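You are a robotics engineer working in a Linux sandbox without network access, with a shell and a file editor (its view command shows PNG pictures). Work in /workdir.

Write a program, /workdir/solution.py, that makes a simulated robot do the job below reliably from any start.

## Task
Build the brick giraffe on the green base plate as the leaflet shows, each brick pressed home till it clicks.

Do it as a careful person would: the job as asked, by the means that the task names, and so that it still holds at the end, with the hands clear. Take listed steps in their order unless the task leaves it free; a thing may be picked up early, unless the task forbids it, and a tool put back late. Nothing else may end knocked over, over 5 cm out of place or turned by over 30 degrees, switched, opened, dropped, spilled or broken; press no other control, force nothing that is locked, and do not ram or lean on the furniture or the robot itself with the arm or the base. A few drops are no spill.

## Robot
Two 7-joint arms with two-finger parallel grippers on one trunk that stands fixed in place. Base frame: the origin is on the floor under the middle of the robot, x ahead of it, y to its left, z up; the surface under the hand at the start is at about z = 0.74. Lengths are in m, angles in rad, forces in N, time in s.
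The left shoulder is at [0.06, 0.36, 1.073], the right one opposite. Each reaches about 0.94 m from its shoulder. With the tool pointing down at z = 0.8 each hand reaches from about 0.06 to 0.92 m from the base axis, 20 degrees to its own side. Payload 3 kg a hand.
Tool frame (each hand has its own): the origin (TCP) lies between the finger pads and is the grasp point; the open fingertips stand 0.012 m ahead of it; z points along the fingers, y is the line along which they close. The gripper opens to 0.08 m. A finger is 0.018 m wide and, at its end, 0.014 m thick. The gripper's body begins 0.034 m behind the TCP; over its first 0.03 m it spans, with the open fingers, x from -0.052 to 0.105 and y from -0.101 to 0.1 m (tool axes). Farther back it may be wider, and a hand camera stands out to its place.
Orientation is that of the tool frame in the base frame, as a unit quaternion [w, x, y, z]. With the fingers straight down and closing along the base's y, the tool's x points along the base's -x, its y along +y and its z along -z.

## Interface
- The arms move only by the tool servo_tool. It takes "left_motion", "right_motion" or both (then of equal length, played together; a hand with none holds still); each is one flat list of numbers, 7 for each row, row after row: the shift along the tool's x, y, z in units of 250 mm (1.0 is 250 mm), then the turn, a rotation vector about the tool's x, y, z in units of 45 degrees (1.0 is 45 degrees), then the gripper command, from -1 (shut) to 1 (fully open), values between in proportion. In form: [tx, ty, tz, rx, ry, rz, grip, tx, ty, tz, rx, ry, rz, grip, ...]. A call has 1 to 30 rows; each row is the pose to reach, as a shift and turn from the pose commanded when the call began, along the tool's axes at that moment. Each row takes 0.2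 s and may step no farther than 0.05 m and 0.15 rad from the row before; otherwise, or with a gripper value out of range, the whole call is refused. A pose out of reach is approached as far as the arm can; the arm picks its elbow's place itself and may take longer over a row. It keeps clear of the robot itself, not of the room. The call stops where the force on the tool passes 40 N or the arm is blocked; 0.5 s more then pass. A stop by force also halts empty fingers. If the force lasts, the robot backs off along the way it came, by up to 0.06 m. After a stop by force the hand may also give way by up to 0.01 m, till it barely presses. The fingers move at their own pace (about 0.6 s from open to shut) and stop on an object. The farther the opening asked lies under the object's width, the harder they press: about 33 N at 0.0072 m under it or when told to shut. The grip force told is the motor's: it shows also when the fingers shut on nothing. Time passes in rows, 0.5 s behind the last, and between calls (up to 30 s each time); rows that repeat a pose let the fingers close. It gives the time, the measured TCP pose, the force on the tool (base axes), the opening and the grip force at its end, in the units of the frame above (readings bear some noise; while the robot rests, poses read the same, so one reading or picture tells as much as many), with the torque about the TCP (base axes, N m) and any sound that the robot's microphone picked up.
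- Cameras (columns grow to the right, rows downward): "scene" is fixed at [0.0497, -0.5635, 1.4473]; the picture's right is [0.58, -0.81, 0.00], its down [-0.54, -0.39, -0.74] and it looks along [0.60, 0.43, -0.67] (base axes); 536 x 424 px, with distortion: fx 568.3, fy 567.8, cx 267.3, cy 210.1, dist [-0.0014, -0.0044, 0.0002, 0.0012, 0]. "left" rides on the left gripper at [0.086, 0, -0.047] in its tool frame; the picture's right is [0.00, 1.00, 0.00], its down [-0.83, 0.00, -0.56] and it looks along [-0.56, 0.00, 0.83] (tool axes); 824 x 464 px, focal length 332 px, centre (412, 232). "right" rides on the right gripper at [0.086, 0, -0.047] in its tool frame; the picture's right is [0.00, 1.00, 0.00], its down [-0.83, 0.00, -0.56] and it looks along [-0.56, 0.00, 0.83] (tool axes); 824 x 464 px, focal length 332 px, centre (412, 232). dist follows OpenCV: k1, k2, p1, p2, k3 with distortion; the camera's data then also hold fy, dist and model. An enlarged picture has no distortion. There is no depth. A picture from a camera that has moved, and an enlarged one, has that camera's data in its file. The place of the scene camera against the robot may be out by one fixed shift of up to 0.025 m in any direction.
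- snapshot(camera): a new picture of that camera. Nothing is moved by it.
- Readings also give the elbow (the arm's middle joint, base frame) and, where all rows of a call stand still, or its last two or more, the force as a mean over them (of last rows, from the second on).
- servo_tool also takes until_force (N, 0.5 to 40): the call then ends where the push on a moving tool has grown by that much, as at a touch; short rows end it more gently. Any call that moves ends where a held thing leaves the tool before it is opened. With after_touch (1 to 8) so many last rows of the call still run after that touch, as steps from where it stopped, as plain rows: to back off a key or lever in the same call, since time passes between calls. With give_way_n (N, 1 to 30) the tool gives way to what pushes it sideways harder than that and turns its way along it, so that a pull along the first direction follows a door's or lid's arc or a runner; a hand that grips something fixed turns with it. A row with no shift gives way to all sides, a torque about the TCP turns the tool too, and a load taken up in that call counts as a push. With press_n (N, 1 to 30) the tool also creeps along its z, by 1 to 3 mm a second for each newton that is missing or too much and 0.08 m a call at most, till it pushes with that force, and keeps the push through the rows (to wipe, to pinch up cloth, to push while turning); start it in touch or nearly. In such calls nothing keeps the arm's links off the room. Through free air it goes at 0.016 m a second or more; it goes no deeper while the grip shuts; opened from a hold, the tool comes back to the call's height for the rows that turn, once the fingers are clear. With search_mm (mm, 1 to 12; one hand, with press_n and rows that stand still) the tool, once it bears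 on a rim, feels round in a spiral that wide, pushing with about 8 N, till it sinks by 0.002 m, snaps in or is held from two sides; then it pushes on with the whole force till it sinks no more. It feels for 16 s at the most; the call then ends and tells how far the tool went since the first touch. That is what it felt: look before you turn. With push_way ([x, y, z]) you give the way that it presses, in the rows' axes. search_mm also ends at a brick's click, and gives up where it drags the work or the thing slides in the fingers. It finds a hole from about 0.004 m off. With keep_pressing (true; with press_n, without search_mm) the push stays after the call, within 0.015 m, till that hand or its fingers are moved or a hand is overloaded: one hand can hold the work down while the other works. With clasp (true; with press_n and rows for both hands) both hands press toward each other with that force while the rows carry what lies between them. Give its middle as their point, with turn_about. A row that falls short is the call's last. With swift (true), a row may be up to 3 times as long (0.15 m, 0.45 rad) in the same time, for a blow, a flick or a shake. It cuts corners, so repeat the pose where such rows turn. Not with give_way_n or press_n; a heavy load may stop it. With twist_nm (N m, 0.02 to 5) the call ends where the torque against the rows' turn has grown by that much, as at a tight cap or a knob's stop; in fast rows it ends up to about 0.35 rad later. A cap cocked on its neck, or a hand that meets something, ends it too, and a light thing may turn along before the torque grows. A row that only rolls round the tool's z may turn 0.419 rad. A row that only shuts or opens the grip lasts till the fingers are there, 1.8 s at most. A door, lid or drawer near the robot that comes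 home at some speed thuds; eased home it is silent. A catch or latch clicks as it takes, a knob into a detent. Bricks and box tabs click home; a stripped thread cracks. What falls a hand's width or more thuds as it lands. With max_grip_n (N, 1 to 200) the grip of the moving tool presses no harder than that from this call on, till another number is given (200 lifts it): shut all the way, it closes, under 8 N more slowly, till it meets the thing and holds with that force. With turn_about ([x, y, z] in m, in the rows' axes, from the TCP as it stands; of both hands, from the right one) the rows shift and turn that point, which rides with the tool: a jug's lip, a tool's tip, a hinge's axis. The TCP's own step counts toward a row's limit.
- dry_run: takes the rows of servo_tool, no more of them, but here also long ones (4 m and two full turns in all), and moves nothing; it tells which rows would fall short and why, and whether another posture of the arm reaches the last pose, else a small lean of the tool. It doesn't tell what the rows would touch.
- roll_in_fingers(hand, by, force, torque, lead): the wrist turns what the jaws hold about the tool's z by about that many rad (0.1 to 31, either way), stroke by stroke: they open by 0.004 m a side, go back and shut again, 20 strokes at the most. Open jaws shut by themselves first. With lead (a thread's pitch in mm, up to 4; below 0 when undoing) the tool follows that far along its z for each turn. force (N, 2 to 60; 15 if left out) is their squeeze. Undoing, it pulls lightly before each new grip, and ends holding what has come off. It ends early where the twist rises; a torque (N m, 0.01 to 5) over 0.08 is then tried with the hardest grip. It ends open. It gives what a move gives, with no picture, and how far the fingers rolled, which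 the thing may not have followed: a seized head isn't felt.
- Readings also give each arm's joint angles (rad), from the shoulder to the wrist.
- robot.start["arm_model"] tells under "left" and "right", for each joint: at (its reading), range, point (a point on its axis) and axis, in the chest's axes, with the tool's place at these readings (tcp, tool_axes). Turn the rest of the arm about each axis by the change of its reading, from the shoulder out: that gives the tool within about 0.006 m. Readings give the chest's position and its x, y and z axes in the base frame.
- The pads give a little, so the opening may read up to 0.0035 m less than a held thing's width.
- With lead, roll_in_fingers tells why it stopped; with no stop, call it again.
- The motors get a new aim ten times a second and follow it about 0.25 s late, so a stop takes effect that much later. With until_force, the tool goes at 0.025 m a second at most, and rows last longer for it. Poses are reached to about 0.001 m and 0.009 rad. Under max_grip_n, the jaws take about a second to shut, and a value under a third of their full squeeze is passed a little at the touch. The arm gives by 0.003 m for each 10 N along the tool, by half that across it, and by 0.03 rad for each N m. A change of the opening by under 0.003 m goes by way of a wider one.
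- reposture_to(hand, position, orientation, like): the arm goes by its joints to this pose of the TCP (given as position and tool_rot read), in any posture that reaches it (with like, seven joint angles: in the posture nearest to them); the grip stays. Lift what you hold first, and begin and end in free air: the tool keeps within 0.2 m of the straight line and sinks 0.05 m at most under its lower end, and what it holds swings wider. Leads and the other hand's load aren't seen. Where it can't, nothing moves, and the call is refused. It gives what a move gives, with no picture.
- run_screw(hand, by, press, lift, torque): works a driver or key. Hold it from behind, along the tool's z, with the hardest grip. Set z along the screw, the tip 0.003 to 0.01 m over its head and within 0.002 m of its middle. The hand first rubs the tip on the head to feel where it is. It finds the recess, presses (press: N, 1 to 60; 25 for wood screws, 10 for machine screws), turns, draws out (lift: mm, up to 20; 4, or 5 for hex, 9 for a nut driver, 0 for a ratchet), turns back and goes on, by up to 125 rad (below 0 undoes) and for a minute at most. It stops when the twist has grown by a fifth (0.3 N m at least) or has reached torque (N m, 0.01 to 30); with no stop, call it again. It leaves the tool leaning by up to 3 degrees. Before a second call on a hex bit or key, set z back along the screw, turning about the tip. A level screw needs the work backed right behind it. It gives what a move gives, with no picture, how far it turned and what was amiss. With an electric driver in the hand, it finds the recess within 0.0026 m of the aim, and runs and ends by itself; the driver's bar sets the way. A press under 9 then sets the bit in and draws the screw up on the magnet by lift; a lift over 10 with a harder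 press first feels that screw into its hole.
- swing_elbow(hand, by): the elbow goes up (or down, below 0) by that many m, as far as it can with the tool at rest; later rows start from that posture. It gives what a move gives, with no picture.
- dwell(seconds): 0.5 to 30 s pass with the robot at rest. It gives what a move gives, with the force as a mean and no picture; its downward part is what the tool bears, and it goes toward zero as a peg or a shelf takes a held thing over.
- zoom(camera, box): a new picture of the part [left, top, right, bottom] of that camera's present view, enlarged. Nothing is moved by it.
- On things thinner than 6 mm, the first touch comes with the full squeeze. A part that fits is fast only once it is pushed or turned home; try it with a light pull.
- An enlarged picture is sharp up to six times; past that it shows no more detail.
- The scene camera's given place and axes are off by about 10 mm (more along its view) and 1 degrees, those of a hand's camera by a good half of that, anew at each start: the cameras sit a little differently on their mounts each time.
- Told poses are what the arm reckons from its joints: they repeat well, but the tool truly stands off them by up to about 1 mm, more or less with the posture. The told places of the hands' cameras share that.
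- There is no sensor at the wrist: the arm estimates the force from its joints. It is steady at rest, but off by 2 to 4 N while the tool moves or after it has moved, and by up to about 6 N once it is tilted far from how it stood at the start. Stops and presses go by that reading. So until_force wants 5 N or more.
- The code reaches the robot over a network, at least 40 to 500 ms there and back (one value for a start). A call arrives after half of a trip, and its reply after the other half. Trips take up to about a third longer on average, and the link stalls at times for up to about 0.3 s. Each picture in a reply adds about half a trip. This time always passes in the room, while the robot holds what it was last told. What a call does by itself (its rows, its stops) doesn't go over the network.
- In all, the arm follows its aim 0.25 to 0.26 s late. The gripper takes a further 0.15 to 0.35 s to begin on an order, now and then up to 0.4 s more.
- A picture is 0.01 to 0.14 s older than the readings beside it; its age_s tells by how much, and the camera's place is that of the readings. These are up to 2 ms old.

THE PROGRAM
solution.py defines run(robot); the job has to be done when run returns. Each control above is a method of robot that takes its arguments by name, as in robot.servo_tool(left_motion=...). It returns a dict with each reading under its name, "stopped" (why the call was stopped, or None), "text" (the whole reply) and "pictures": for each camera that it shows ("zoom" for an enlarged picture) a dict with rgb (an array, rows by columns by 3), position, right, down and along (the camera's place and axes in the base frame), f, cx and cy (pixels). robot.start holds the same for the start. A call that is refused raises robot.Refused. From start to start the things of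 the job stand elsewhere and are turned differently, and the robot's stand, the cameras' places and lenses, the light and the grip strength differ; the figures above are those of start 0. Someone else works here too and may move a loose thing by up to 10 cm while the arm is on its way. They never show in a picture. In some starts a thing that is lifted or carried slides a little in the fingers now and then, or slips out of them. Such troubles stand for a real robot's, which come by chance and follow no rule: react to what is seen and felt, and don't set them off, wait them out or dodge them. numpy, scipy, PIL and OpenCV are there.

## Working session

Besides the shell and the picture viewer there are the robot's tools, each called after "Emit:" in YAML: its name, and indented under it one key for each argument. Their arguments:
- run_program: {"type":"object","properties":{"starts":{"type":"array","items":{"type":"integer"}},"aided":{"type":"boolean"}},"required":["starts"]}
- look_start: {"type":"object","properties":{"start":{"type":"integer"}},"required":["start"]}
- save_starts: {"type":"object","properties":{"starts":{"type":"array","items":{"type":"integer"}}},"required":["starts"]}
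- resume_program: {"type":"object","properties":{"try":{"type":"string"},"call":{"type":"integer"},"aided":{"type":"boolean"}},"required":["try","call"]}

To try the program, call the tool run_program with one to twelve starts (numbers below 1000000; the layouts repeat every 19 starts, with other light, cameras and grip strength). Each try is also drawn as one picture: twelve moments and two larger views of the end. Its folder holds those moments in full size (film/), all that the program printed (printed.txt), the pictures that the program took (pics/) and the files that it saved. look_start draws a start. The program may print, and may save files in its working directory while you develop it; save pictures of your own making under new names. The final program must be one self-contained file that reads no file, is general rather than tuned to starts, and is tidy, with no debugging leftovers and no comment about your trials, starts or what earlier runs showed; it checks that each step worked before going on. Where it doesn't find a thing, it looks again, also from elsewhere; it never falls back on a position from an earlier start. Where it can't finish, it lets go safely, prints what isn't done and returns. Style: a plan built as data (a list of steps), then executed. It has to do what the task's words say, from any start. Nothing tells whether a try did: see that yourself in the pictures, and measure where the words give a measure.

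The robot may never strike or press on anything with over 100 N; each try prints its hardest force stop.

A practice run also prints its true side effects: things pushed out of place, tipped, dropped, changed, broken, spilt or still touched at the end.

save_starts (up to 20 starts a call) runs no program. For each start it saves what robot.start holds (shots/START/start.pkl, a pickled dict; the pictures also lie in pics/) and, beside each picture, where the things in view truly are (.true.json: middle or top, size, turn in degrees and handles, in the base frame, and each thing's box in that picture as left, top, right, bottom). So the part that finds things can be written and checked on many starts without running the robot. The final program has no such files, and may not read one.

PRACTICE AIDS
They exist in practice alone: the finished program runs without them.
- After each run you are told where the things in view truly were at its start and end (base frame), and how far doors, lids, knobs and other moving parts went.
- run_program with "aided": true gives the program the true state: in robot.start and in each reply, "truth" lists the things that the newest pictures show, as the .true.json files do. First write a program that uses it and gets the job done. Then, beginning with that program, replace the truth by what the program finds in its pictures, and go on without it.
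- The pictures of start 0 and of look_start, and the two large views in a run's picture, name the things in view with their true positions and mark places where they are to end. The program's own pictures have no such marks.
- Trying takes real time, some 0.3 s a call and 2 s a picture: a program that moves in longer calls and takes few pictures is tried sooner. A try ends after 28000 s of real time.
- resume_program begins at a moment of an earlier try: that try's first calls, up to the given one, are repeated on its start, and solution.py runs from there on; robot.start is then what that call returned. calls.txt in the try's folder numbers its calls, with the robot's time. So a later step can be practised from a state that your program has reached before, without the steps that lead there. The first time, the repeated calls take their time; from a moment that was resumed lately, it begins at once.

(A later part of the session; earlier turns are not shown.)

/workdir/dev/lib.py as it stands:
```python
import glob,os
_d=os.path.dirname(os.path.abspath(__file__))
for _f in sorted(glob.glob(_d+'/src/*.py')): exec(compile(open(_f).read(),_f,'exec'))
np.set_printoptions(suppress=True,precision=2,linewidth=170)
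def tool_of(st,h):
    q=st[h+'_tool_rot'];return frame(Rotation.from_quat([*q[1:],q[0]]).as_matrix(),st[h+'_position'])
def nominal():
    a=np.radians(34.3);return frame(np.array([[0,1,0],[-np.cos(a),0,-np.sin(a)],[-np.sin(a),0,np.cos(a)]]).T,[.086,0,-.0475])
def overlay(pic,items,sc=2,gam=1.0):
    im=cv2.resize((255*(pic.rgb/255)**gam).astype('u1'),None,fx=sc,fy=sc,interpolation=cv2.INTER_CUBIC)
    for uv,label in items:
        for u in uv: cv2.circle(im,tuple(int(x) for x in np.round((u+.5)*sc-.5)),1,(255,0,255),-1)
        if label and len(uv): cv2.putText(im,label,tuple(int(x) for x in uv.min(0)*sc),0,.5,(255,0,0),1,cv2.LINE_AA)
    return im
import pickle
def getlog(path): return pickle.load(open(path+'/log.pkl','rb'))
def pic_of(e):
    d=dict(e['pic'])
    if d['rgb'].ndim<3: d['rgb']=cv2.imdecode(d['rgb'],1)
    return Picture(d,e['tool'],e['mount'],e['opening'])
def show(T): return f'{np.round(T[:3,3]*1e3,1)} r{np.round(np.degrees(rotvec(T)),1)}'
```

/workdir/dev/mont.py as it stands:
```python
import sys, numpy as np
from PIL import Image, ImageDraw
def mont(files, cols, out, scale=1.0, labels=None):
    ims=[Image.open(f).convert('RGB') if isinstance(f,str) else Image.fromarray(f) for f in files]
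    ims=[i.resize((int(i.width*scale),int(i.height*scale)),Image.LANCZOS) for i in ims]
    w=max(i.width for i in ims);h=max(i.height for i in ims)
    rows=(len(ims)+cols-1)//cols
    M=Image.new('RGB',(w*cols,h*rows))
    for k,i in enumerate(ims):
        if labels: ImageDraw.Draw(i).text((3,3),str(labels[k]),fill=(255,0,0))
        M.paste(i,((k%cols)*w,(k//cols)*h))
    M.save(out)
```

Emit:
run_program:
  starts: [70,57,58,60,63,67,61,75]

```text
start 70: the program ran to its end; ended at 1362 s after 512 calls; force stops 0; side effects: none; picture: runs/024_start70/film.png
truly, at the start (base frame, m): green base plate middle [0.575, -0.077, 0.754], turned -162.0 degrees; black two-by-two brick middle [0.522, -0.359, 0.761], turned 2.0 degrees; black two-by-two brick middle [0.616, -0.208, 0.761], turned -121.0 degrees; light green two-by-two brick middle [0.458, -0.272, 0.761], turned 162.0 degrees; yellow two-by-two brick middle [0.56, -0.246, 0.761], turned -23.0 degrees; yellow two-by-two brick middle [0.447, -0.028, 0.761], turned -176.0 degrees; yellow two-by-two brick middle [0.392, 0.192, 0.761], turned 156.0 degrees; yellow two-by-two brick middle [0.389, -0.089, 0.761], turned 168.0 degrees; yellow two-by-six brick middle [0.594, 0.296, 0.761], turned -86.0 degrees; yellow two-by-two sloped brick middle [0.354, 0.375, 0.752], turned 47.0 degrees; brown two-by-two brick middle [0.449, 0.267, 0.761], turned -23.0 degrees; yellow two-by-two brick middle [0.494, 0.1, 0.761], turned -6.0 degrees; yellow two-by-two sloped brick middle [0.77, 0.246, 0.752], turned 60.0 degrees; brown two-by-two brick middle [0.341, -0.384, 0.752], turned 48.0 degrees; yellow two-by-two brick middle [0.549, 0.15, 0.761], turned -164.0 degrees; brown two-by-two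 brick middle [0.612, 0.146, 0.761], turned -20.0 degrees
truly, at the end (base frame, m): green base plate middle [0.575, -0.08, 0.754], turned -163.0 degrees; black two-by-two brick middle [0.59, -0.075, 0.767], turned 17.0 degrees; black two-by-two brick middle [0.529, -0.094, 0.767], turned -163.0 degrees; light green two-by-two brick middle [0.646, -0.092, 0.767], turned -163.0 degrees; yellow two-by-two brick middle [0.59, -0.075, 0.786], turned 17.0 degrees; yellow two-by-two brick middle [0.529, -0.094, 0.786], turned -163.0 degrees; yellow two-by-two brick middle [0.59, -0.075, 0.882], turned -73.0 degrees; yellow two-by-two brick middle [0.59, -0.075, 0.805], turned -163.0 degrees; yellow two-by-six brick middle [0.56, -0.084, 0.825], turned -163.0 degrees; yellow two-by-two sloped brick middle [0.56, -0.084, 0.863], turned -164.0 degrees; brown two-by-two brick middle [0.59, -0.075, 0.863], turned -73.0 degrees; yellow two-by-two brick middle [0.529, -0.094, 0.805], turned 17.0 degrees; yellow two-by-two sloped brick middle [0.529, -0.093, 0.844], turned -163.0 degrees; brown two-by-two brick middle [0.59, -0.075, 0.902], turned 17.0 degrees; yellow two-by-two brick middle [0.59, -0.075, 0.844], turned -163.0 degrees; brown two-by-two brick middle [0.56, -0.084, 0.844], turned 17.0 degrees
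  trouble: the brick slipped out of the fingers
  trouble: the brick slipped out of the fingers
  trouble: the model is not where it was
  trouble: the model is not where it was
  trouble: the model is not where it was
  trouble: the model is not where it was
  trouble: the model is not where it was
  trouble: the model is not where it was
  trouble: the model is not where it was
  trouble: the model is not where it was
perhaps not done: 1 of the joints were not heard to click home
not done: leaflet step 10, yellow 2x3 slope
not done: leaflet step 11, black horn
not done: leaflet step 11, black horn
17 of 20 bricks are built in
real 2514 sim 1362.3

start 57: the program ran to its end; ended at 978 s after 392 calls; force stops 0; side effects: none; picture: runs/024_start57/film.png
truly, at the start (base frame, m): green base plate middle [0.619, -0.155, 0.754], turned -80.0 degrees; black two-by-two brick middle [0.748, -0.081, 0.761], turned 17.0 degrees; black two-by-two brick middle [0.702, -0.459, 0.761], turned -33.0 degrees; light green two-by-two brick middle [0.728, -0.321, 0.761], turned -17.0 degrees; yellow two-by-two brick middle [0.519, -0.151, 0.761], turned 43.0 degrees; yellow two-by-two brick middle [0.601, -0.415, 0.761], turned 135.0 degrees; yellow two-by-two brick middle [0.55, 0.368, 0.752], turned -97.0 degrees; yellow two-by-two brick middle [0.719, -0.003, 0.761], turned 69.0 degrees; yellow two-by-six brick middle [0.551, 0.236, 0.761], turned 148.0 degrees; yellow two-by-two sloped brick middle [0.439, 0.099, 0.752], turned -14.0 degrees; brown two-by-two brick middle [0.658, 0.226, 0.761], turned 74.0 degrees; yellow two-by-two brick middle [0.76, -0.194, 0.761], turned 172.0 degrees; yellow two-by-two sloped brick middle [0.584, 0.005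, 0.761], turned 84.0 degrees; brown two-by-two brick middle [0.712, -0.172, 0.761], turned -9.0 degrees; yellow two-by-two brick middle [0.73, 0.139, 0.761], turned 169.0 degrees; brown two-by-two brick middle [0.638, 0.174, 0.761], turned -68.0 degrees
truly, at the end (base frame, m): green base plate middle [0.622, -0.153, 0.754], turned -81.0 degrees; black two-by-two brick middle [0.63, -0.2, 0.767], turned 9.0 degrees; black two-by-two brick middle [0.62, -0.137, 0.767], turned 9.0 degrees; light green two-by-two brick middle [0.644, -0.084, 0.767], turned 9.0 degrees; yellow two-by-two brick middle [0.62, -0.137, 0.786], turned 9.0 degrees; yellow two-by-two brick middle [0.63, -0.2, 0.806], turned 99.0 degrees; yellow two-by-two brick middle [0.619, -0.137, 0.921], turned -81.0 degrees; yellow two-by-two brick middle [0.62, -0.137, 0.805], turned 99.0 degrees; yellow two-by-six brick middle [0.625, -0.168, 0.825], turned 99.0 degrees; yellow two-by-two sloped brick middle [0.624, -0.168, 0.863], turned -81.0 degrees; brown two-by-two brick middle [0.619, -0.137, 0.901], turned 99.0 degrees; yellow two-by-two brick middle [0.63, -0.2, 0.786], turned -171.0 degrees; yellow two-by-two sloped brick middle [0.629, -0.2, 0.844], turned -81.0 degrees; brown two-by-two brick middle [0.624, -0.168, 0.844], turned -81.0 degrees; yellow two-by-two brick middle [0.619, -0.137, 0.844], turned -171.0 degrees; brown two-by-two brick middle [0.619, -0.137, 0.863], turned -81.0 degrees
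  trouble: the brick slipped out of the fingers
  trouble: the brick slipped out of the fingers
  trouble: the brick slipped out of the fingers
  trouble: the brick slipped out of the fingers
20 of 20 bricks are built in
real 1750 sim 977.6

start 58: the program ran to its end; ended at 914 s after 399 calls; force stops 0; side effects: none; picture: runs/024_start58/film.png
truly, at the start (base frame, m): green base plate middle [0.504, -0.147, 0.754], turned 176.0 degrees; black two-by-two brick middle [0.706, -0.339, 0.761], turned 84.0 degrees; black two-by-two brick middle [0.5, -0.459, 0.761], turned -165.0 degrees; light green two-by-two brick middle [0.642, -0.102, 0.761], turned -139.0 degrees; yellow two-by-two brick middle [0.69, -0.174, 0.761], turned 87.0 degrees; yellow two-by-two brick middle [0.576, -0.425, 0.761], turned 155.0 degrees; yellow two-by-two brick middle [0.766, 0.153, 0.752], turned -44.0 degrees; yellow two-by-two brick middle [0.522, -0.301, 0.761], turned 82.0 degrees; yellow two-by-six brick middle [0.551, 0.065, 0.761], turned -120.0 degrees; yellow two-by-two sloped brick middle [0.541, 0.249, 0.761], turned -167.0 degrees; brown two-by-two brick middle [0.503, 0.377, 0.752], turned -95.0 degrees; yellow two-by-two brick middle [0.613, 0.175, 0.761], turned -16.0 degrees; yellow two-by-two sloped brick middle [0.471, 0.002, 0.761], turned 131.0 degrees; brown two-by-two brick middle [0.491, -0.41, 0.761], turned -91.0 degrees; yellow two-by-two brick middle [0.438, 0.368, 0.752], turned -120.0 degrees; brown two-by-two brick middle [0.7, 0.346, 0.752], turned -31.0 degrees
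truly, at the end (base frame, m): green base plate middle [0.503, -0.146, 0.754], turned 177.0 degrees; black two-by-two brick middle [0.551, -0.148, 0.767], turned 87.0 degrees; black two-by-two brick middle [0.487, -0.145, 0.767], turned 177.0 degrees; light green two-by-two brick middle [0.441, -0.11, 0.767], turned 177.0 degrees; yellow two-by-two brick middle [0.487, -0.145, 0.786], turned 87.0 degrees; yellow two-by-two brick middle [0.487, -0.144, 0.805], turned 177.0 degrees; yellow two-by-two brick middle [0.488, -0.144, 0.921], turned -93.0 degrees; yellow two-by-two brick middle [0.551, -0.148, 0.805], turned 87.0 degrees; yellow two-by-six brick middle [0.519, -0.146, 0.825], turned 177.0 degrees; yellow two-by-two sloped brick middle [0.551, -0.148, 0.844], turned -3.0 degrees; brown two-by-two brick middle [0.488, -0.144, 0.901], turned -93.0 degrees; yellow two-by-two brick middle [0.487, -0.144, 0.844], turned -3.0 degrees; yellow two-by-two sloped brick middle [0.519, -0.146, 0.863], turned -4.0 degrees; brown two-by-two brick middle [0.519, -0.146, 0.844], turned -3.0 degrees; yellow two-by-two brick middle [0.488, -0.144, 0.882], turned 177.0 degrees; brown two-by-two brick middle [0.487, -0.144, 0.863], turned -3.0 degrees
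  trouble: the brick slipped out of the fingers
  trouble: the brick slipped out of the fingers
  trouble: the brick slipped out of the fingers
20 of 20 bricks are built in
real 1758 sim 914.2

start 60: the program ran to its end; ended at 973 s after 424 calls; force stops 0; side effects: none; picture: runs/024_start60/film.png
truly, at the start (base frame, m): green base plate middle [0.611, -0.053, 0.754], turned -130.0 degrees; black two-by-two brick middle [0.646, -0.214, 0.761], turned 7.0 degrees; black two-by-two brick middle [0.642, -0.365, 0.761], turned -144.0 degrees; light green two-by-two brick middle [0.602, -0.265, 0.761], turned -114.0 degrees; yellow two-by-two brick middle [0.577, -0.339, 0.761], turned -117.0 degrees; yellow two-by-two brick middle [0.78, -0.417, 0.761], turned 170.0 degrees; yellow two-by-two brick middle [0.579, 0.099, 0.761], turned 167.0 degrees; yellow two-by-two brick middle [0.703, -0.324, 0.761], turned -109.0 degrees; yellow two-by-six brick middle [0.811, 0.361, 0.752], turned -132.0 degrees; yellow two-by-two sloped brick middle [0.589, 0.369, 0.752], turned -18.0 degrees; brown two-by-two brick middle [0.689, 0.183, 0.761], turned 93.0 degrees; yellow two-by-two brick middle [0.695, 0.359, 0.752], turned 58.0 degrees; yellow two-by-two sloped brick middle [0.604, 0.233, 0.761], turned -77.0 degrees; brown two-by-two brick middle [0.491, -0.207, 0.752], turned -150.0 degrees; yellow two-by-two brick middle [0.755, 0.095, 0.761], turned -178.0 degrees; brown two-by-two brick middle [0.757, 0.144, 0.761], turned 79.0 degrees
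truly, at the end (base frame, m): green base plate middle [0.613, -0.053, 0.754], turned -130.0 degrees; black two-by-two brick middle [0.644, -0.016, 0.767], turned 50.0 degrees; black two-by-two brick middle [0.603, -0.065, 0.767], turned -130.0 degrees; light green two-by-two brick middle [0.547, -0.082, 0.767], turned -130.0 degrees; yellow two-by-two brick middle [0.603, -0.066, 0.805], turned -130.0 degrees; yellow two-by-two brick middle [0.603, -0.065, 0.882], turned -130.0 degrees; yellow two-by-two brick middle [0.603, -0.065, 0.786], turned 140.0 degrees; yellow two-by-two brick middle [0.644, -0.016, 0.786], turned -130.0 degrees; yellow two-by-six brick middle [0.623, -0.041, 0.825], turned -130.0 degrees; yellow two-by-two sloped brick middle [0.644, -0.016, 0.844], turned 50.0 degrees; brown two-by-two brick middle [0.623, -0.041, 0.844], turned 50.0 degrees; yellow two-by-two brick middle [0.603, -0.066, 0.844], turned 50.0 degrees; yellow two-by-two sloped brick middle [0.623, -0.041, 0.863], turned 50.0 degrees; brown two-by-two brick middle [0.603, -0.065, 0.902], turned -40.0 degrees; yellow two-by-two brick middle [0.644, -0.016, 0.805], turned 141.0 degrees; brown two-by-two brick middle [0.603, -0.066, 0.863], turned 50.0 degrees
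  trouble: the brick slipped out of the fingers
  trouble: the brick slipped out of the fingers
  trouble: the brick slipped out of the fingers
  trouble: the brick slipped out of the fingers
20 of 20 bricks are built in
real 1729 sim 973.2

start 63: the program ran to its end; ended at 1530 s after 529 calls; force stops 0; side effects: none; picture: runs/024_start63/film.png
truly, at the start (base frame, m): green base plate middle [0.485, -0.111, 0.754], turned 5.0 degrees; black two-by-two brick middle [0.638, -0.201, 0.761], turned 149.0 degrees; black two-by-two brick middle [0.406, -0.395, 0.761], turned -46.0 degrees; light green two-by-two brick middle [0.627, -0.143, 0.761], turned 168.0 degrees; yellow two-by-two brick middle [0.555, -0.399, 0.761], turned -50.0 degrees; yellow two-by-two brick middle [0.615, -0.064, 0.761], turned 131.0 degrees; yellow two-by-two brick middle [0.429, 0.308, 0.761], turned 98.0 degrees; yellow two-by-two brick middle [0.52, -0.335, 0.761], turned -84.0 degrees; yellow two-by-six brick middle [0.641, 0.049, 0.761], turned -72.0 degrees; yellow two-by-two sloped brick middle [0.458, 0.423, 0.752], turned 10.0 degrees; brown two-by-two brick middle [0.467, 0.107, 0.761], turned 3.0 degrees; yellow two-by-two brick middle [0.476, 0.203, 0.761], turned -47.0 degrees; yellow two-by-two sloped brick middle [0.643, 0.312, 0.761], turned 31.0 degrees; brown two-by-two brick middle [0.456, -0.347, 0.761], turned 63.0 degrees; yellow two-by-two brick middle [0.627, 0.251, 0.761], turned 160.0 degrees; brown two-by-two brick middle [0.653, 0.184, 0.761], turned 4.0 degrees
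truly, at the end (base frame, m): green base plate middle [0.486, -0.113, 0.754], turned 4.0 degrees; black two-by-two brick middle [0.534, -0.109, 0.767], turned -176.0 degrees; black two-by-two brick middle [0.47, -0.114, 0.767], turned -86.0 degrees; light green two-by-two brick middle [0.42, -0.085, 0.767], turned -176.0 degrees; yellow two-by-two brick middle [0.534, -0.109, 0.805], turned -86.0 degrees; yellow two-by-two brick middle [0.534, -0.109, 0.786], turned 94.0 degrees; yellow two-by-two brick middle [0.458, -0.081, 0.771], turned 94.0 degrees; yellow two-by-two brick middle [0.47, -0.114, 0.786], turned -86.0 degrees; yellow two-by-six brick middle [0.502, -0.112, 0.825], turned -176.0 degrees; yellow two-by-two sloped brick middle [0.502, -0.112, 0.863], turned 4.0 degrees; brown two-by-two brick middle [0.502, -0.112, 0.844], turned -86.0 degrees; yellow two-by-two brick middle [0.47, -0.114, 0.805], turned -86.0 degrees; yellow two-by-two sloped brick middle [0.534, -0.109, 0.844], turned 4.0 degrees; brown two-by-two brick middle [0.47, -0.114, 0.901], turned 94.0 degrees; yellow two-by-two brick middle [0.47, -0.114, 0.882], turned -176.0 degrees; brown two-by-two brick middle [0.47, -0.114, 0.863], turned 4.0 degrees
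  trouble: the brick slipped out of the fingers
  trouble: the brick slipped out of the fingers
  trouble: no yellow 2x2 can be taken
  trouble: no yellow 2x2 can be taken
  trouble: no yellow 2x2 can be taken
  trouble: no yellow 2x2 can be taken
  trouble: no yellow 2x2 can be taken
  trouble: no yellow 2x2 can be taken
  trouble: no yellow 2x2 can be taken
not done: leaflet step 9, yellow 2x2
not done: leaflet step 9, yellow 2x3
not done: leaflet step 10, yellow 2x3 slope
not done: leaflet step 11, black horn
not done: leaflet step 11, black horn
15 of 20 bricks are built in
real 2740 sim 1529.9

start 67: the program ran to its end; ended at 2201 s after 869 calls; force stops 0; side effects: giraffe is still touched; picture: runs/024_start67/film.png
truly, at the start (base frame, m): green base plate middle [0.417, -0.102, 0.754], turned 68.0 degrees; black two-by-two brick middle [0.528, -0.071, 0.761], turned -27.0 degrees; black two-by-two brick middle [0.578, -0.302, 0.761], turned 31.0 degrees; light green two-by-two brick middle [0.349, -0.407, 0.761], turned 96.0 degrees; yellow two-by-two brick middle [0.556, -0.459, 0.761], turned 179.0 degrees; yellow two-by-two brick middle [0.49, -0.305, 0.761], turned 6.0 degrees; yellow two-by-two brick middle [0.357, 0.03, 0.761], turned 120.0 degrees; yellow two-by-two brick middle [0.542, -0.229, 0.761], turned -93.0 degrees; yellow two-by-six brick middle [0.352, 0.244, 0.761], turned -69.0 degrees; yellow two-by-two sloped brick middle [0.446, 0.079, 0.761], turned 170.0 degrees; brown two-by-two brick middle [0.653, 0.277, 0.752], turned 84.0 degrees; yellow two-by-two brick middle [0.522, 0.246, 0.761], turned 50.0 degrees; yellow two-by-two sloped brick middle [0.367, 0.095, 0.761], turned 51.0 degrees; brown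 two-by-two brick middle [0.41, -0.418, 0.761], turned -69.0 degrees; yellow two-by-two brick middle [0.581, 0.093, 0.761], turned 164.0 degrees; brown two-by-two brick middle [0.478, 0.025, 0.761], turned -71.0 degrees
truly, at the end (base frame, m): green base plate middle [0.4, -0.102, 0.754], turned 61.0 degrees; black two-by-two brick middle [0.423, -0.06, 0.767], turned -29.0 degrees; black two-by-two brick middle [0.393, -0.116, 0.767], turned 61.0 degrees; light green two-by-two brick middle [0.342, -0.143, 0.767], turned -119.0 degrees; yellow two-by-two brick middle [0.392, -0.116, 0.882], turned 151.0 degrees; yellow two-by-two brick middle [0.392, -0.116, 0.844], turned 61.0 degrees; yellow two-by-two brick middle [0.423, -0.06, 0.786], turned 151.0 degrees; yellow two-by-two brick middle [0.393, -0.116, 0.805], turned -29.0 degrees; yellow two-by-six brick middle [0.408, -0.088, 0.825], turned -119.0 degrees; yellow two-by-two sloped brick middle [0.423, -0.06, 0.844], turned 61.0 degrees; brown two-by-two brick middle [0.392, -0.116, 0.902], turned 61.0 degrees; yellow two-by-two brick middle [0.423, -0.06, 0.806], turned 61.0 degrees; yellow two-by-two sloped brick middle [0.408, -0.088, 0.863], turned 62.0 degrees; brown two-by-two brick middle [0.392, -0.116, 0.863], turned -29.0 degrees; yellow two-by-two brick middle [0.393, -0.116, 0.786], turned 151.0 degrees; brown two-by-two brick middle [0.408, -0.088, 0.844], turned -118.0 degrees
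  trouble: the brick slipped out of the fingers
  trouble: the left hand did not get where it was sent
  trouble: the brick slipped out of the fingers
  trouble: the brick slipped out of the fingers
  trouble: the fingers met something on the way down
  trouble: the brick slipped out of the fingers
  trouble: no black horn is to be seen
  trouble: no black horn is to be seen
  trouble: no black horn is to be seen
  trouble: no black horn is to be seen
se))
    ~~~~~~~~~~~^^^^^^^^^^^^^^^^^^^^^^^^^^^^^^^^^^^^^^^^
  File "solution.py", line 1527, in travel
    self.follow_route(hand, goal)
    ~~~~~~~~~~~~~~~~~^^^^^^^^^^^^
  File "solution.py", line 1537, in follow_route
    reply = hand.move(*self.scene.route(hand, goal, corners))
  File "solution.py", line 894, in move
    reply = self.play(poses[k:k + 30], **options)
  File "solution.py", line 1906, in play
    r=_play(self,poses,**o)
  File "solution.py", line 831, in play
    return self.call(self.robot.servo_tool, **{f"{self.side}_motion": [float(v) for v in rows]}, **options)
           ~~~~~~~~~^^^^^^^^^^^^^^^^^^^^^^^^^^^^^^^^^^^^^^^^^^^^^^^^^^^^^^^^^^^^^^^^^^^^^^^^^^^^^^^^^^^^^^^
  File "solution.py", line 1956, in call
    if self.readings['time']>2200: raise RuntimeError('time guard')
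                                   ^^^^^^^^^^^^^^^^^^^^^^^^^^^^^^^^
RuntimeError: time guard

real 3847 sim 2200.8

start 61: the program ran to its end; ended at 2068 s after 880 calls; force stops 0; side effects: none; picture: runs/024_start61/film.png
truly, at the start (base frame, m): green base plate middle [0.482, 0.045, 0.754], turned -151.0 degrees; black two-by-two brick middle [0.632, 0.157, 0.761], turned -43.0 degrees; black two-by-two brick middle [0.423, -0.17, 0.761], turned -143.0 degrees; light green two-by-two brick middle [0.611, 0.02, 0.761], turned -75.0 degrees; yellow two-by-two brick middle [0.393, -0.294, 0.761], turned -135.0 degrees; yellow two-by-two brick middle [0.634, -0.17, 0.761], turned -77.0 degrees; yellow two-by-two brick middle [0.432, 0.182, 0.761], turned 7.0 degrees; yellow two-by-two brick middle [0.463, -0.294, 0.761], turned -171.0 degrees; yellow two-by-six brick middle [0.509, 0.411, 0.761], turned -170.0 degrees; yellow two-by-two sloped brick middle [0.471, 0.297, 0.761], turned -142.0 degrees; brown two-by-two brick middle [0.549, 0.169, 0.761], turned -36.0 degrees; yellow two-by-two brick middle [0.566, 0.308, 0.761], turned -82.0 degrees; yellow two-by-two sloped brick middle [0.61, 0.493, 0.752], turned 54.0 degrees; brown two-by-two brick middle [0.599, -0.28, 0.761], turned -34.0 degrees; yellow two-by-two brick middle [0.501, 0.518, 0.752], turned 122.0 degrees; brown two-by-two brick middle [0.658, 0.423, 0.761], turned -117.0 degrees
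truly, at the end (base frame, m): green base plate middle [0.482, 0.047, 0.754], turned -152.0 degrees; black two-by-two brick middle [0.496, 0.055, 0.767], turned -62.0 degrees; black two-by-two brick middle [0.44, 0.025, 0.767], turned -152.0 degrees; light green two-by-two brick middle [0.554, 0.049, 0.767], turned -62.0 degrees; yellow two-by-two brick middle [0.496, 0.055, 0.921], turned -152.0 degrees; yellow two-by-two brick middle [0.496, 0.055, 0.805], turned -62.0 degrees; yellow two-by-two brick middle [0.44, 0.025, 0.786], turned 28.0 degrees; yellow two-by-two brick middle [0.496, 0.055, 0.882], turned -152.0 degrees; yellow two-by-six brick middle [0.468, 0.04, 0.825], turned 28.0 degrees; yellow two-by-two sloped brick middle [0.44, 0.025, 0.844], turned -152.0 degrees; brown two-by-two brick middle [0.468, 0.04, 0.844], turned 28.0 degrees; yellow two-by-two brick middle [0.496, 0.055, 0.786], turned -62.0 degrees; yellow two-by-two sloped brick middle [0.468, 0.04, 0.863], turned -152.0 degrees; brown two-by-two brick middle [0.496, 0.055, 0.901], turned -62.0 degrees; yellow two-by-two brick middle [0.496, 0.055, 0.844], turned 118.0 degrees; brown two-by-two brick middle [0.496, 0.055, 0.863], turned -152.0 degrees
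  trouble: the brick slipped out of the fingers
  trouble: the brick slipped out of the fingers
  trouble: the brick slipped out of the fingers
  trouble: the brick slipped out of the fingers
  trouble: the brick slipped out of the fingers
  trouble: no black horn is to be seen
  trouble: no black horn is to be seen
  trouble: no black horn is to be seen
  trouble: no black horn is to be seen
  trouble: no black horn is to be seen
  trouble: no black horn is to be seen
  trouble: no black horn is to be seen
  trouble: no black horn is to be seen
not done: leaflet step 11, black horn
19 of 20 bricks are built in
real 3834 sim 2068.4

start 75: the program ran to its end; ended at 1465 s after 562 calls; force stops 0; side effects: none; picture: runs/024_start75/film.png
truly, at the start (base frame, m): green base plate middle [0.691, -0.144, 0.754], turned -177.0 degrees; black two-by-two brick middle [0.531, 0.022, 0.761], turned -147.0 degrees; black two-by-two brick middle [0.489, -0.199, 0.761], turned -170.0 degrees; light green two-by-two brick middle [0.729, -0.443, 0.761], turned 154.0 degrees; yellow two-by-two brick middle [0.559, -0.461, 0.761], turned 3.0 degrees; yellow two-by-two brick middle [0.609, -0.313, 0.761], turned -15.0 degrees; yellow two-by-two brick middle [0.671, 0.048, 0.761], turned 59.0 degrees; yellow two-by-two brick middle [0.617, -0.053, 0.761], turned -164.0 degrees; yellow two-by-six brick middle [0.561, 0.392, 0.752], turned -169.0 degrees; yellow two-by-two sloped brick middle [0.576, 0.261, 0.761], turned 100.0 degrees; brown two-by-two brick middle [0.693, 0.205, 0.761], turned 76.0 degrees; yellow two-by-two brick middle [0.66, 0.27, 0.761], turned 81.0 degrees; yellow two-by-two sloped brick middle [0.591, 0.141, 0.761], turned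 28.0 degrees; brown two-by-two brick middle [0.519, -0.14, 0.761], turned 83.0 degrees; yellow two-by-two brick middle [0.58, 0.333, 0.752], turned 145.0 degrees; brown two-by-two brick middle [0.714, 0.12, 0.761], turned 55.0 degrees
truly, at the end (base frame, m): green base plate middle [0.69, -0.145, 0.754], turned -176.0 degrees; black two-by-two brick middle [0.643, -0.147, 0.767], turned -177.0 degrees; black two-by-two brick middle [0.706, -0.143, 0.767], turned -176.0 degrees; light green two-by-two brick middle [0.756, -0.172, 0.767], turned 94.0 degrees; yellow two-by-two brick middle [0.707, -0.143, 0.806], turned 4.0 degrees; yellow two-by-two brick middle [0.707, -0.143, 0.786], turned 4.0 degrees; yellow two-by-two brick middle [0.643, -0.147, 0.805], turned 93.0 degrees; yellow two-by-two brick middle [0.643, -0.147, 0.786], turned -176.0 degrees; yellow two-by-six brick middle [0.675, -0.145, 0.825], turned 4.0 degrees; yellow two-by-two sloped brick middle [0.643, -0.147, 0.844], turned -177.0 degrees; brown two-by-two brick middle [0.706, -0.143, 0.902], turned -176.0 degrees; yellow two-by-two brick middle [0.706, -0.143, 0.921], turned -86.0 degrees; yellow two-by-two sloped brick middle [0.674, -0.145, 0.863], turned -176.0 degrees; brown two-by-two brick middle [0.675, -0.145, 0.844], turned 94.0 degrees; yellow two-by-two brick middle [0.706, -0.143, 0.882], turned -86.0 degrees; brown two-by-two brick middle [0.706, -0.143, 0.863], turned -176.0 degrees
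  trouble: the brick slipped out of the fingers
  trouble: the brick slipped out of the fingers
  trouble: the brick slipped out of the fingers
  trouble: the model is not where it was
  trouble: the model is not where it was
  trouble: the model is not where it was
  trouble: the model is not where it was
  trouble: the model is not where it was
  trouble: the model is not where it was
  trouble: the model is not where it was
  trouble: the model is not where it was
perhaps not done: 1 of the joints were not heard to click home
not done: leaflet step 10, yellow 2x3 slope
not done: leaflet step 11, black horn
not done: leaflet step 11, black horn
17 of 20 bricks are built in
real 2625 sim 1464.9
```

```bash
cd /workdir; cat dev/hl.sh; grep -n -E "DROPPED|PRINT|carry_out" runs/024_start70/trace.txt | tail -16 | cut -c1-150;  grep -n -E "DROPPED|PRINT|carry_out" runs/024_start75/trace.txt | tail -16| cut -c1-150
```

```text
#!/bin/bash
# hl.sh run t0 t1 [width]: high-level trace
awk -v a=$2 -v b=$3 '$1>=a && $1<=b' /workdir/runs/$1/trace.txt | grep -v -e " play " -e " look " -e "sight $" -e "lower $" -e "set_on $" -e "press_home" -e "survey $" -e "recover" -e " sight " -e "locate measure" | sed 's/  */ /g; s/tilt/t/g; s/np.float64//g' | cut -c1-${4:-170}
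715: 1011.6 PRINT   trouble: the model is not where it was
732: 1034.7 carry_out ======== 17 yellow 2x3 slope
745: 1080.1 PRINT   trouble: the model is not where it was
762: 1103.9 carry_out ======== 17 yellow 2x3 slope
775: 1147.8 PRINT   trouble: the model is not where it was
792: 1171.3 carry_out ======== 17 yellow 2x3 slope
805: 1215.4 PRINT   trouble: the model is not where it was
822: 1238.9 carry_out ======== 17 yellow 2x3 slope
835: 1283.3 PRINT   trouble: the model is not where it was
852: 1306.5 carry_out ======== 17 yellow 2x3 slope
865: 1351.0 PRINT   trouble: the model is not where it was
871: 1362.3 PRINT perhaps not done: 1 of the joints were not heard to click home
872: 1362.3 PRINT not done: leaflet step 10, yellow 2x3 slope
873: 1362.3 PRINT not done: leaflet step 11, black horn
874: 1362.3 PRINT not done: leaflet step 11, black horn
875: 1362.3 PRINT 17 of 20 bricks are built in
768: 1151.3 PRINT   trouble: the model is not where it was
785: 1173.3 carry_out ======== 17 yellow 2x3 slope
798: 1211.5 PRINT   trouble: the model is not where it was
815: 1233.7 carry_out ======== 17 yellow 2x3 slope
828: 1271.5 PRINT   trouble: the model is not where it was
849: 1323.1 carry_out ======== 17 yellow 2x3 slope
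862: 1339.3 PRINT   trouble: the model is not where it was
879: 1361.2 carry_out ======== 17 yellow 2x3 slope
893: 1396.2 PRINT   trouble: the model is not where it was
910: 1418.0 carry_out ======== 17 yellow 2x3 slope
923: 1453.3 PRINT   trouble: the model is not where it was
929: 1464.9 PRINT perhaps not done: 1 of the joints were not heard to click home
930: 1464.9 PRINT not done: leaflet step 10, yellow 2x3 slope
931: 1464.9 PRINT not done: leaflet step 11, black horn
932: 1464.9 PRINT not done: leaflet step 11, black horn
933: 1464.9 PRINT 17 of 20 bricks are built in
```

```bash
cd /workdir; grep -n -E "DROPPED|carry_out" runs/024_start70/trace.txt | sed -n 15,26p | cut -c1-150;  grep -n -E "DROPPED|carry_out" runs/024_start75/trace.txt | sed -n 15,28p| cut -c1-150; cat dev/v.py
```

```text
448:  579.0 carry_out ======== 13 yellow 2x2
458:  594.1 DROPPED yellow 2x2 [ 16. -18.]
478:  643.5 carry_out ======== 13 yellow 2x2
522:  710.4 carry_out ======== 14 brown 2x2
556:  754.6 carry_out ======== 15 yellow 2x2
581:  780.9 carry_out ======== 16 yellow 2x3
643:  861.8 carry_out ======== 17 yellow 2x3 slope
672:  899.8 carry_out ======== 17 yellow 2x3 slope
702:  967.5 carry_out ======== 17 yellow 2x3 slope
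732: 1034.7 carry_out ======== 17 yellow 2x3 slope
762: 1103.9 carry_out ======== 17 yellow 2x3 slope
792: 1171.3 carry_out ======== 17 yellow 2x3 slope
407:  533.2 carry_out ======== 12 yellow 2x2 slope
444:  585.0 carry_out ======== 13 yellow 2x2
468:  619.7 carry_out ======== 13 yellow 2x2
490:  680.2 DROPPED yellow 2x2 [-10.  35.]
510:  713.4 carry_out ======== 13 yellow 2x2
545:  770.3 carry_out ======== 14 brown 2x2
581:  827.1 carry_out ======== 15 yellow 2x2
637:  921.5 carry_out ======== 16 yellow 2x3
688: 1005.8 carry_out ======== 17 yellow 2x3 slope
721: 1072.9 carry_out ======== 17 yellow 2x3 slope
755: 1135.5 carry_out ======== 17 yellow 2x3 slope
785: 1173.3 carry_out ======== 17 yellow 2x3 slope
815: 1233.7 carry_out ======== 17 yellow 2x3 slope
849: 1323.1 carry_out ======== 17 yellow 2x3 slope
import sys;sys.path.insert(0,'dev')
from lib import *
from mont import mont
# usage: v.py scale gamma run:idx ...
sc=float(sys.argv[1]);gam=float(sys.argv[2]);ims=[];cache={}
for a in sys.argv[3:]:
    r,k=a.split(':');L=cache.setdefault(r,None) or getlog('runs/'+r);cache[r]=L
    for i in k.split(','):
        e=L['log'][int(i)];p=pic_of(e);im=(255*(p.rgb/255)**gam).astype('u1')
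        im=cv2.resize(im,(824,464));cv2.putText(im,f'{r}:{i} {e["where"][-1]}',(5,20),0,.7,(255,0,0),2);ims.append(im)
mont(ims,2 if len(ims)<5 else 3,'dev/m1.png',sc)
```

```bash
cd /workdir; sed -n 581,660p runs/024_start70/trace.txt | sed 's/  */ /g' | cut -c1-200
```

```text
 780.9 carry_out ======== 16 yellow 2x3
 780.9 pick right yellow 2x3 [ 465.3 -400.3 748.9] h114.7 tilt0.0 up 1.00 grip [-8. 0. 18.5] h180.0 tilt0.0 open 0.046 cost 0.76
 784.6 play l 14 [ 460.3 393.9 1101.3] h-0.1 tilt0.3 err [0.3 0.1 1.3] F [ 0.7 -0.2 -0.3] op 0.0431 g 0.2 
 790.2 play r 16 [ 461.6 -393. 797.2] h114.7 tilt0.2 err [-0.4 0.1 -0.2] F [ 1.2 -1.7 1.1] op 0.0451 g 0.0 
 790.2 look 77 right f=474
 790.2 locate pinpoint sup 0.87 seen 0.55 [ 0.7 -0.3 0.2] r[-0. -0. 0.1]
 793.1 play r 5 {'until_force': 9} [ 462. -392.3 767.7] h115.0 tilt0.3 err [ 0.2 -0.1 0.3] F [1.6 0.1 0.7] op 0.0451 g 0.0 
 794.5 play r 1 [ 462. -392.3 767.7] h115.0 tilt0.3 err [0. 0. 0.] F [1.5 0.1 0.4] op 0.031 g 24.6 
 798.5 play r 16 [587.7 -76.9 987.5] h-163.6 tilt0.3 err [ 0.4 -0.4 0.3] F [ 1.5 -0.6 1.7] op 0.031 g 24.4 
 798.5 sight 
 798.5 look 78 right f=482
 798.5 locate measure sup 0.80 seen 0.46 [0.6 0.3 0.5] r[ 0. -0. 0.7]
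 798.5 locate sight sup 0.86 seen 0.47 [1.5 0.8 0.8] r[ 0. -0. 0.5]
 798.5 -> sight plate [573. -79.9 749.9] h17.0 tilt0.0 grip [-8.4 -0.1 18.3] h179.5 tilt0.2
 798.5 set_on 
 798.5 lower 
 801.8 play r 4 {'until_force': 9} [587.8 -76. 957.2] h-163.2 tilt0.3 err [-0.1 -0.6 0.6] F [ 0.8 -0.9 1. ] op 0.031 g 24.1 
 802.9 play r 2 {'until_force': 9} [588.4 -75.5 955. ] h-163.7 tilt0.3 err [ 0.5 0.2 -0.1] F [1.4 0.2 2. ] op 0.031 g 23.8 
 805.1 play r 6 {'until_force': 6} [588.4 -75.4 950.8] h-163.4 tilt0.3 err [0.2 0.1 4.7] F [ 0.9 -0.1 0.1] op 0.031 g 23.8 STOP stopped in row 6 (right hand): the force on the tool changed by as muc 
 805.1 -> lower rel [ 0.5 -0.1 3.2] r[-0. -0.1 0. ]
 807.4 play r 8 {'press_n': 20} [588.4 -75.3 950.6] h-163.4 tilt0.7 err [ 0. 0.1 -0.2] F [ 0.1 -1.8 19.8] op 0.031 g 24.5 
 807.4 -> set_on False rel [0.7 0. 3.1] r[ 0.1 -0.5 0. ]
 807.4 caught 
 809.4 play r 5 [586.4 -76.1 952. ] h-163.4 tilt0.2 err [ -2. -0.8 -11.6] F [ 1. -1.2 -0.5] op 0.031 g 23.8 
 810.9 play r 4 [588.9 -75.6 963.9] h-163.4 tilt0.8 err [ 0.5 -0.3 0.3] F [ 1. -0.4 0.9] op 0.031 g 23.8 
 810.9 look 79 right f=332
 810.9 locate stayed_or_lifted sup 0.68 seen 2.96 [ 2.7 0. -0.6] r[-0. -0. -0.1]
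 810.9 locate stayed_or_lifted sup 0.30 seen 2.92 [ 5.7 0.7 -1.9] r[ 0.3 -0.4 -0.4]
 810.9 -> caught False
 817.2 play r 4 [588.8 -75.4 989.3] h-163.4 tilt0.8 err [-0.1 0.2 0.4] F [ 0.9 0.8 -0.3] op 0.031 g 23.9 
 818.4 play r 2 [587.5 -75.1 987.8] h-163.4 tilt0.3 err [-0.4 0.3 0.2] F [ 1.7 -1. 1.1] op 0.031 g 24.4 
 818.4 sight 
 818.4 look 80 right f=477
 818.4 locate measure sup 0.81 seen 0.46 [-0.1 -0. 0. ] r[ 0. 0.3 -0.1]
 818.4 locate sight sup 0.82 seen 0.49 [3.1 0.1 0.5] r[-0. -0. -0.4]
 818.4 -> sight plate [575.9 -78.9 750.5] h16.6 tilt0.0 grip [-8.4 -0.1 18.2] h179.6 tilt0.6
 818.4 set_on 
 818.4 lower 
 821.7 play r 4 {'until_force': 9} [590.9 -74.6 956.7] h-163.9 tilt0.8 err [ 0.1 -0.1 -0.4] F [ 0.5 -1.2 1.5] op 0.031 g 24.4 
 822.8 play r 2 {'until_force': 9} [590.9 -74.6 955.5] h-163.9 tilt0.3 err [ 0. -0. -0.1] F [ 0.6 -0.3 1. ] op 0.031 g 23.9 
 824.9 play r 6 {'until_force': 6} [590.9 -74.6 950.9] h-163.9 tilt0.8 err [ 0. -0. 4.3] F [ 1.5 -0.4 1.4] op 0.031 g 24.2 STOP stopped in row 6 (right hand): the force on the tool changed by as muc 
 824.9 -> lower rel [0.1 0. 2.8] r[ 0.4 -0.2 -0.1]
 827.2 play r 8 {'press_n': 20} [590.9 -74.4 950.7] h-163.4 tilt1.2 err [ 0. 0.2 -0.2] F [ 1. -1.2 19.3] op 0.031 g 23.8 
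 829.5 play r 8 {'press_n': 30} [591.3 -74.6 950.4] h-163.6 tilt1.8 err [ 0.4 -0.2 -0.3] F [-1.2 -2.5 31.3] op 0.031 g 24.0 
 829.5 look 81 right f=569
 829.5 locate measure sup 0.79 seen 0.46 [-0.3 -0.2 0.2] r[-0.4 1.3 -0.1]
 829.5 -> set_on True rel [ 0.5 -0.2 2.7] r[-0.1 0.1 0.2]
 829.5 press_home 
 832.8 play r 4 [588.6 -75.6 978. ] h-163.6 tilt0.7 err [ -2.7 -1. -17.4] F [ 1.6 -1. 0.1] op 0.0431 g 0.0 HEARD thud
 835.2 play r 5 {'until_force': 9} [591.3 -74.5 949. ] h-163.6 tilt0.4 err [ 0.1 -0.2 0.6] F [ 0.4 -0.8 1.1] op 0.0431 g 0.1 
 837.0 play r 1 [591.3 -74.4 949.1] h-163.6 tilt0.4 err [0. 0.1 0.1] F [ 0.5 -0.7 0.9] op 0.0 g 18.8 
 839.4 play r 8 {'press_n': 30} [590.7 -75. 944.8] h-163.4 tilt1.1 err [-0.6 -0.6 -4.3] F [ 1.5 0.1 30.9] op 0.0 g 19.2 
 842.5 play r 4 [587.3 -76.9 972.7] h-163.4 tilt0.4 err [ -3.4 -1.9 -17.1] F [0.9 0.1 1.4] op 0.0438 g 0.0 
 845.0 play r 6 {'until_force': 9} [599.4 -71.5 948.8] h-163.6 tilt0.3 err [0.7 0.6 0.4] F [ 1.5 -0.3 1. ] op 0.0438 g 0.1 
 846.6 play r 1 [599.4 -71.5 948.9] h-163.4 tilt0.3 err [0. 0. 0.1] F [ 1.5 -0.3 1. ] op 0.0 g 17.1 
 849.0 play r 8 {'press_n': 30} [598.3 -72.2 944.6] h-163.4 tilt0.9 err [-1.1 -0.7 -4.3] F [ 3.4 -1.5 30.3] op 0.0 g 17.0 
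 852.0 play r 4 [596. -73.5 972.8] h-163.4 tilt0.3 err [ -2.3 -1.3 -16.8] F [-0.1 0.7 -0.8] op 0.0438 g 0.0 
 854.5 play r 6 {'until_force': 9} [583.6 -76.6 948. ] h-163.4 tilt0.4 err [-0.2 -0.1 -0.4] F [ 0.8 -1.4 1.4] op 0.0438 g 0.1 
 856.5 play r 1 [583.3 -76.4 947.9] h-163.4 tilt0.2 err [-0.3 0.2 -0.1] F [ 0.8 -0.6 0.8] op 0.0 g 18.0 
 858.9 play r 8 {'press_n': 30} [582. -77.5 944.4] h-163.6 tilt1.2 err [-1.3 -1.1 -3.5] F [ 1.2 -0.1 30.6] op 0.0 g 18.0 
 861.8 play r 4 [579.6 -78.7 972.3] h-163.4 tilt0.1 err [ -2.4 -1.2 -17.1] F [ 1. -0.5 0.9] op 0.0431 g 0.0 
 861.8 -> press_home loose 1
 861.8 carry_out ======== 17 yellow 2x3 slope
 861.8 pick right yellow 2x3 slope [ 641.4 -318.6 748.9] h94.4 tilt0.0 up 1.00 grip [ 0. 0. 18.5] h-0.0 tilt0.0 open 0.045 cost 0.45
 867.2 play r 23 [ 642.2 -319. 798.1] h94.5 tilt0.1 err [ 0.8 -0.4 0.7] F [1.4 0. 1.7] op 0.0451 g 0.0 
 867.2 look 82 right f=609
 867.2 locate pinpoint sup 0.79 seen 0.32 [-0.3 -0.1 0.1] r[-0. -0. -0.]
 870.2 play r 5 {'until_force': 9} [ 640.9 -318.5 767.7] h94.5 tilt0.1 err [-0.6 0.3 0.3] F [ 1.6 -0.7 1.2] op 0.0451 g 0.0 
 872.1 play r 1 [ 640.9 -318.6 767.8] h94.2 tilt0.1 err [ 0. -0.1 0.1] F [ 1.3 -0.2 0.8] op 0.031 g 24.0 
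 876.1 play r 16 [ 599.5 -71.4 1007.7] h16.9 tilt0.4 err [ 0.6 0. -0.2] F [ 1.7 -0.3 1.3] op 0.031 g 23.9 
 876.1 sight 
 876.1 look 83 right f=595
 876.1 locate measure sup 0.81 seen 0.25 [0.2 0.4 1.1] r[-0.2 -1. -0. ]
 876.1 locate sight sup 0.23 seen 0.62 [-2.3 -0.8 0.5] r[ 0. -0. 0.3]
 876.1 PRINT trouble: the model is not where it was
 876.1 recover 
 876.1 lay_down [ 519. -359.3 748.9] h60.3 tilt0.0
 880.6 play r 14 [ 516.8 -358.7 786.4] h59.5 tilt1.0 err [-2.3 0.3 -0.3] F [1.4 0.2 1.1] op 0.031 g 23.5 
 883.1 play r 9 {'until_force': 6} [ 519.5 -358.7 767.5] h60.5 tilt0.6 err [0.4 0.3 3.8] F [ 1.4 -0.1 0.4] op 0.031 g 24.2 STOP stopped in row 9 (right hand): the force on the tool changed by as muc 
 884.9 play r 4 [ 519.7 -358.8 812.5] h60.5 tilt0.6 err [ 0.2 -0.1 0. ] F [ 1.3 -0.7 0.9] op 0.0431 g 0.1 
```

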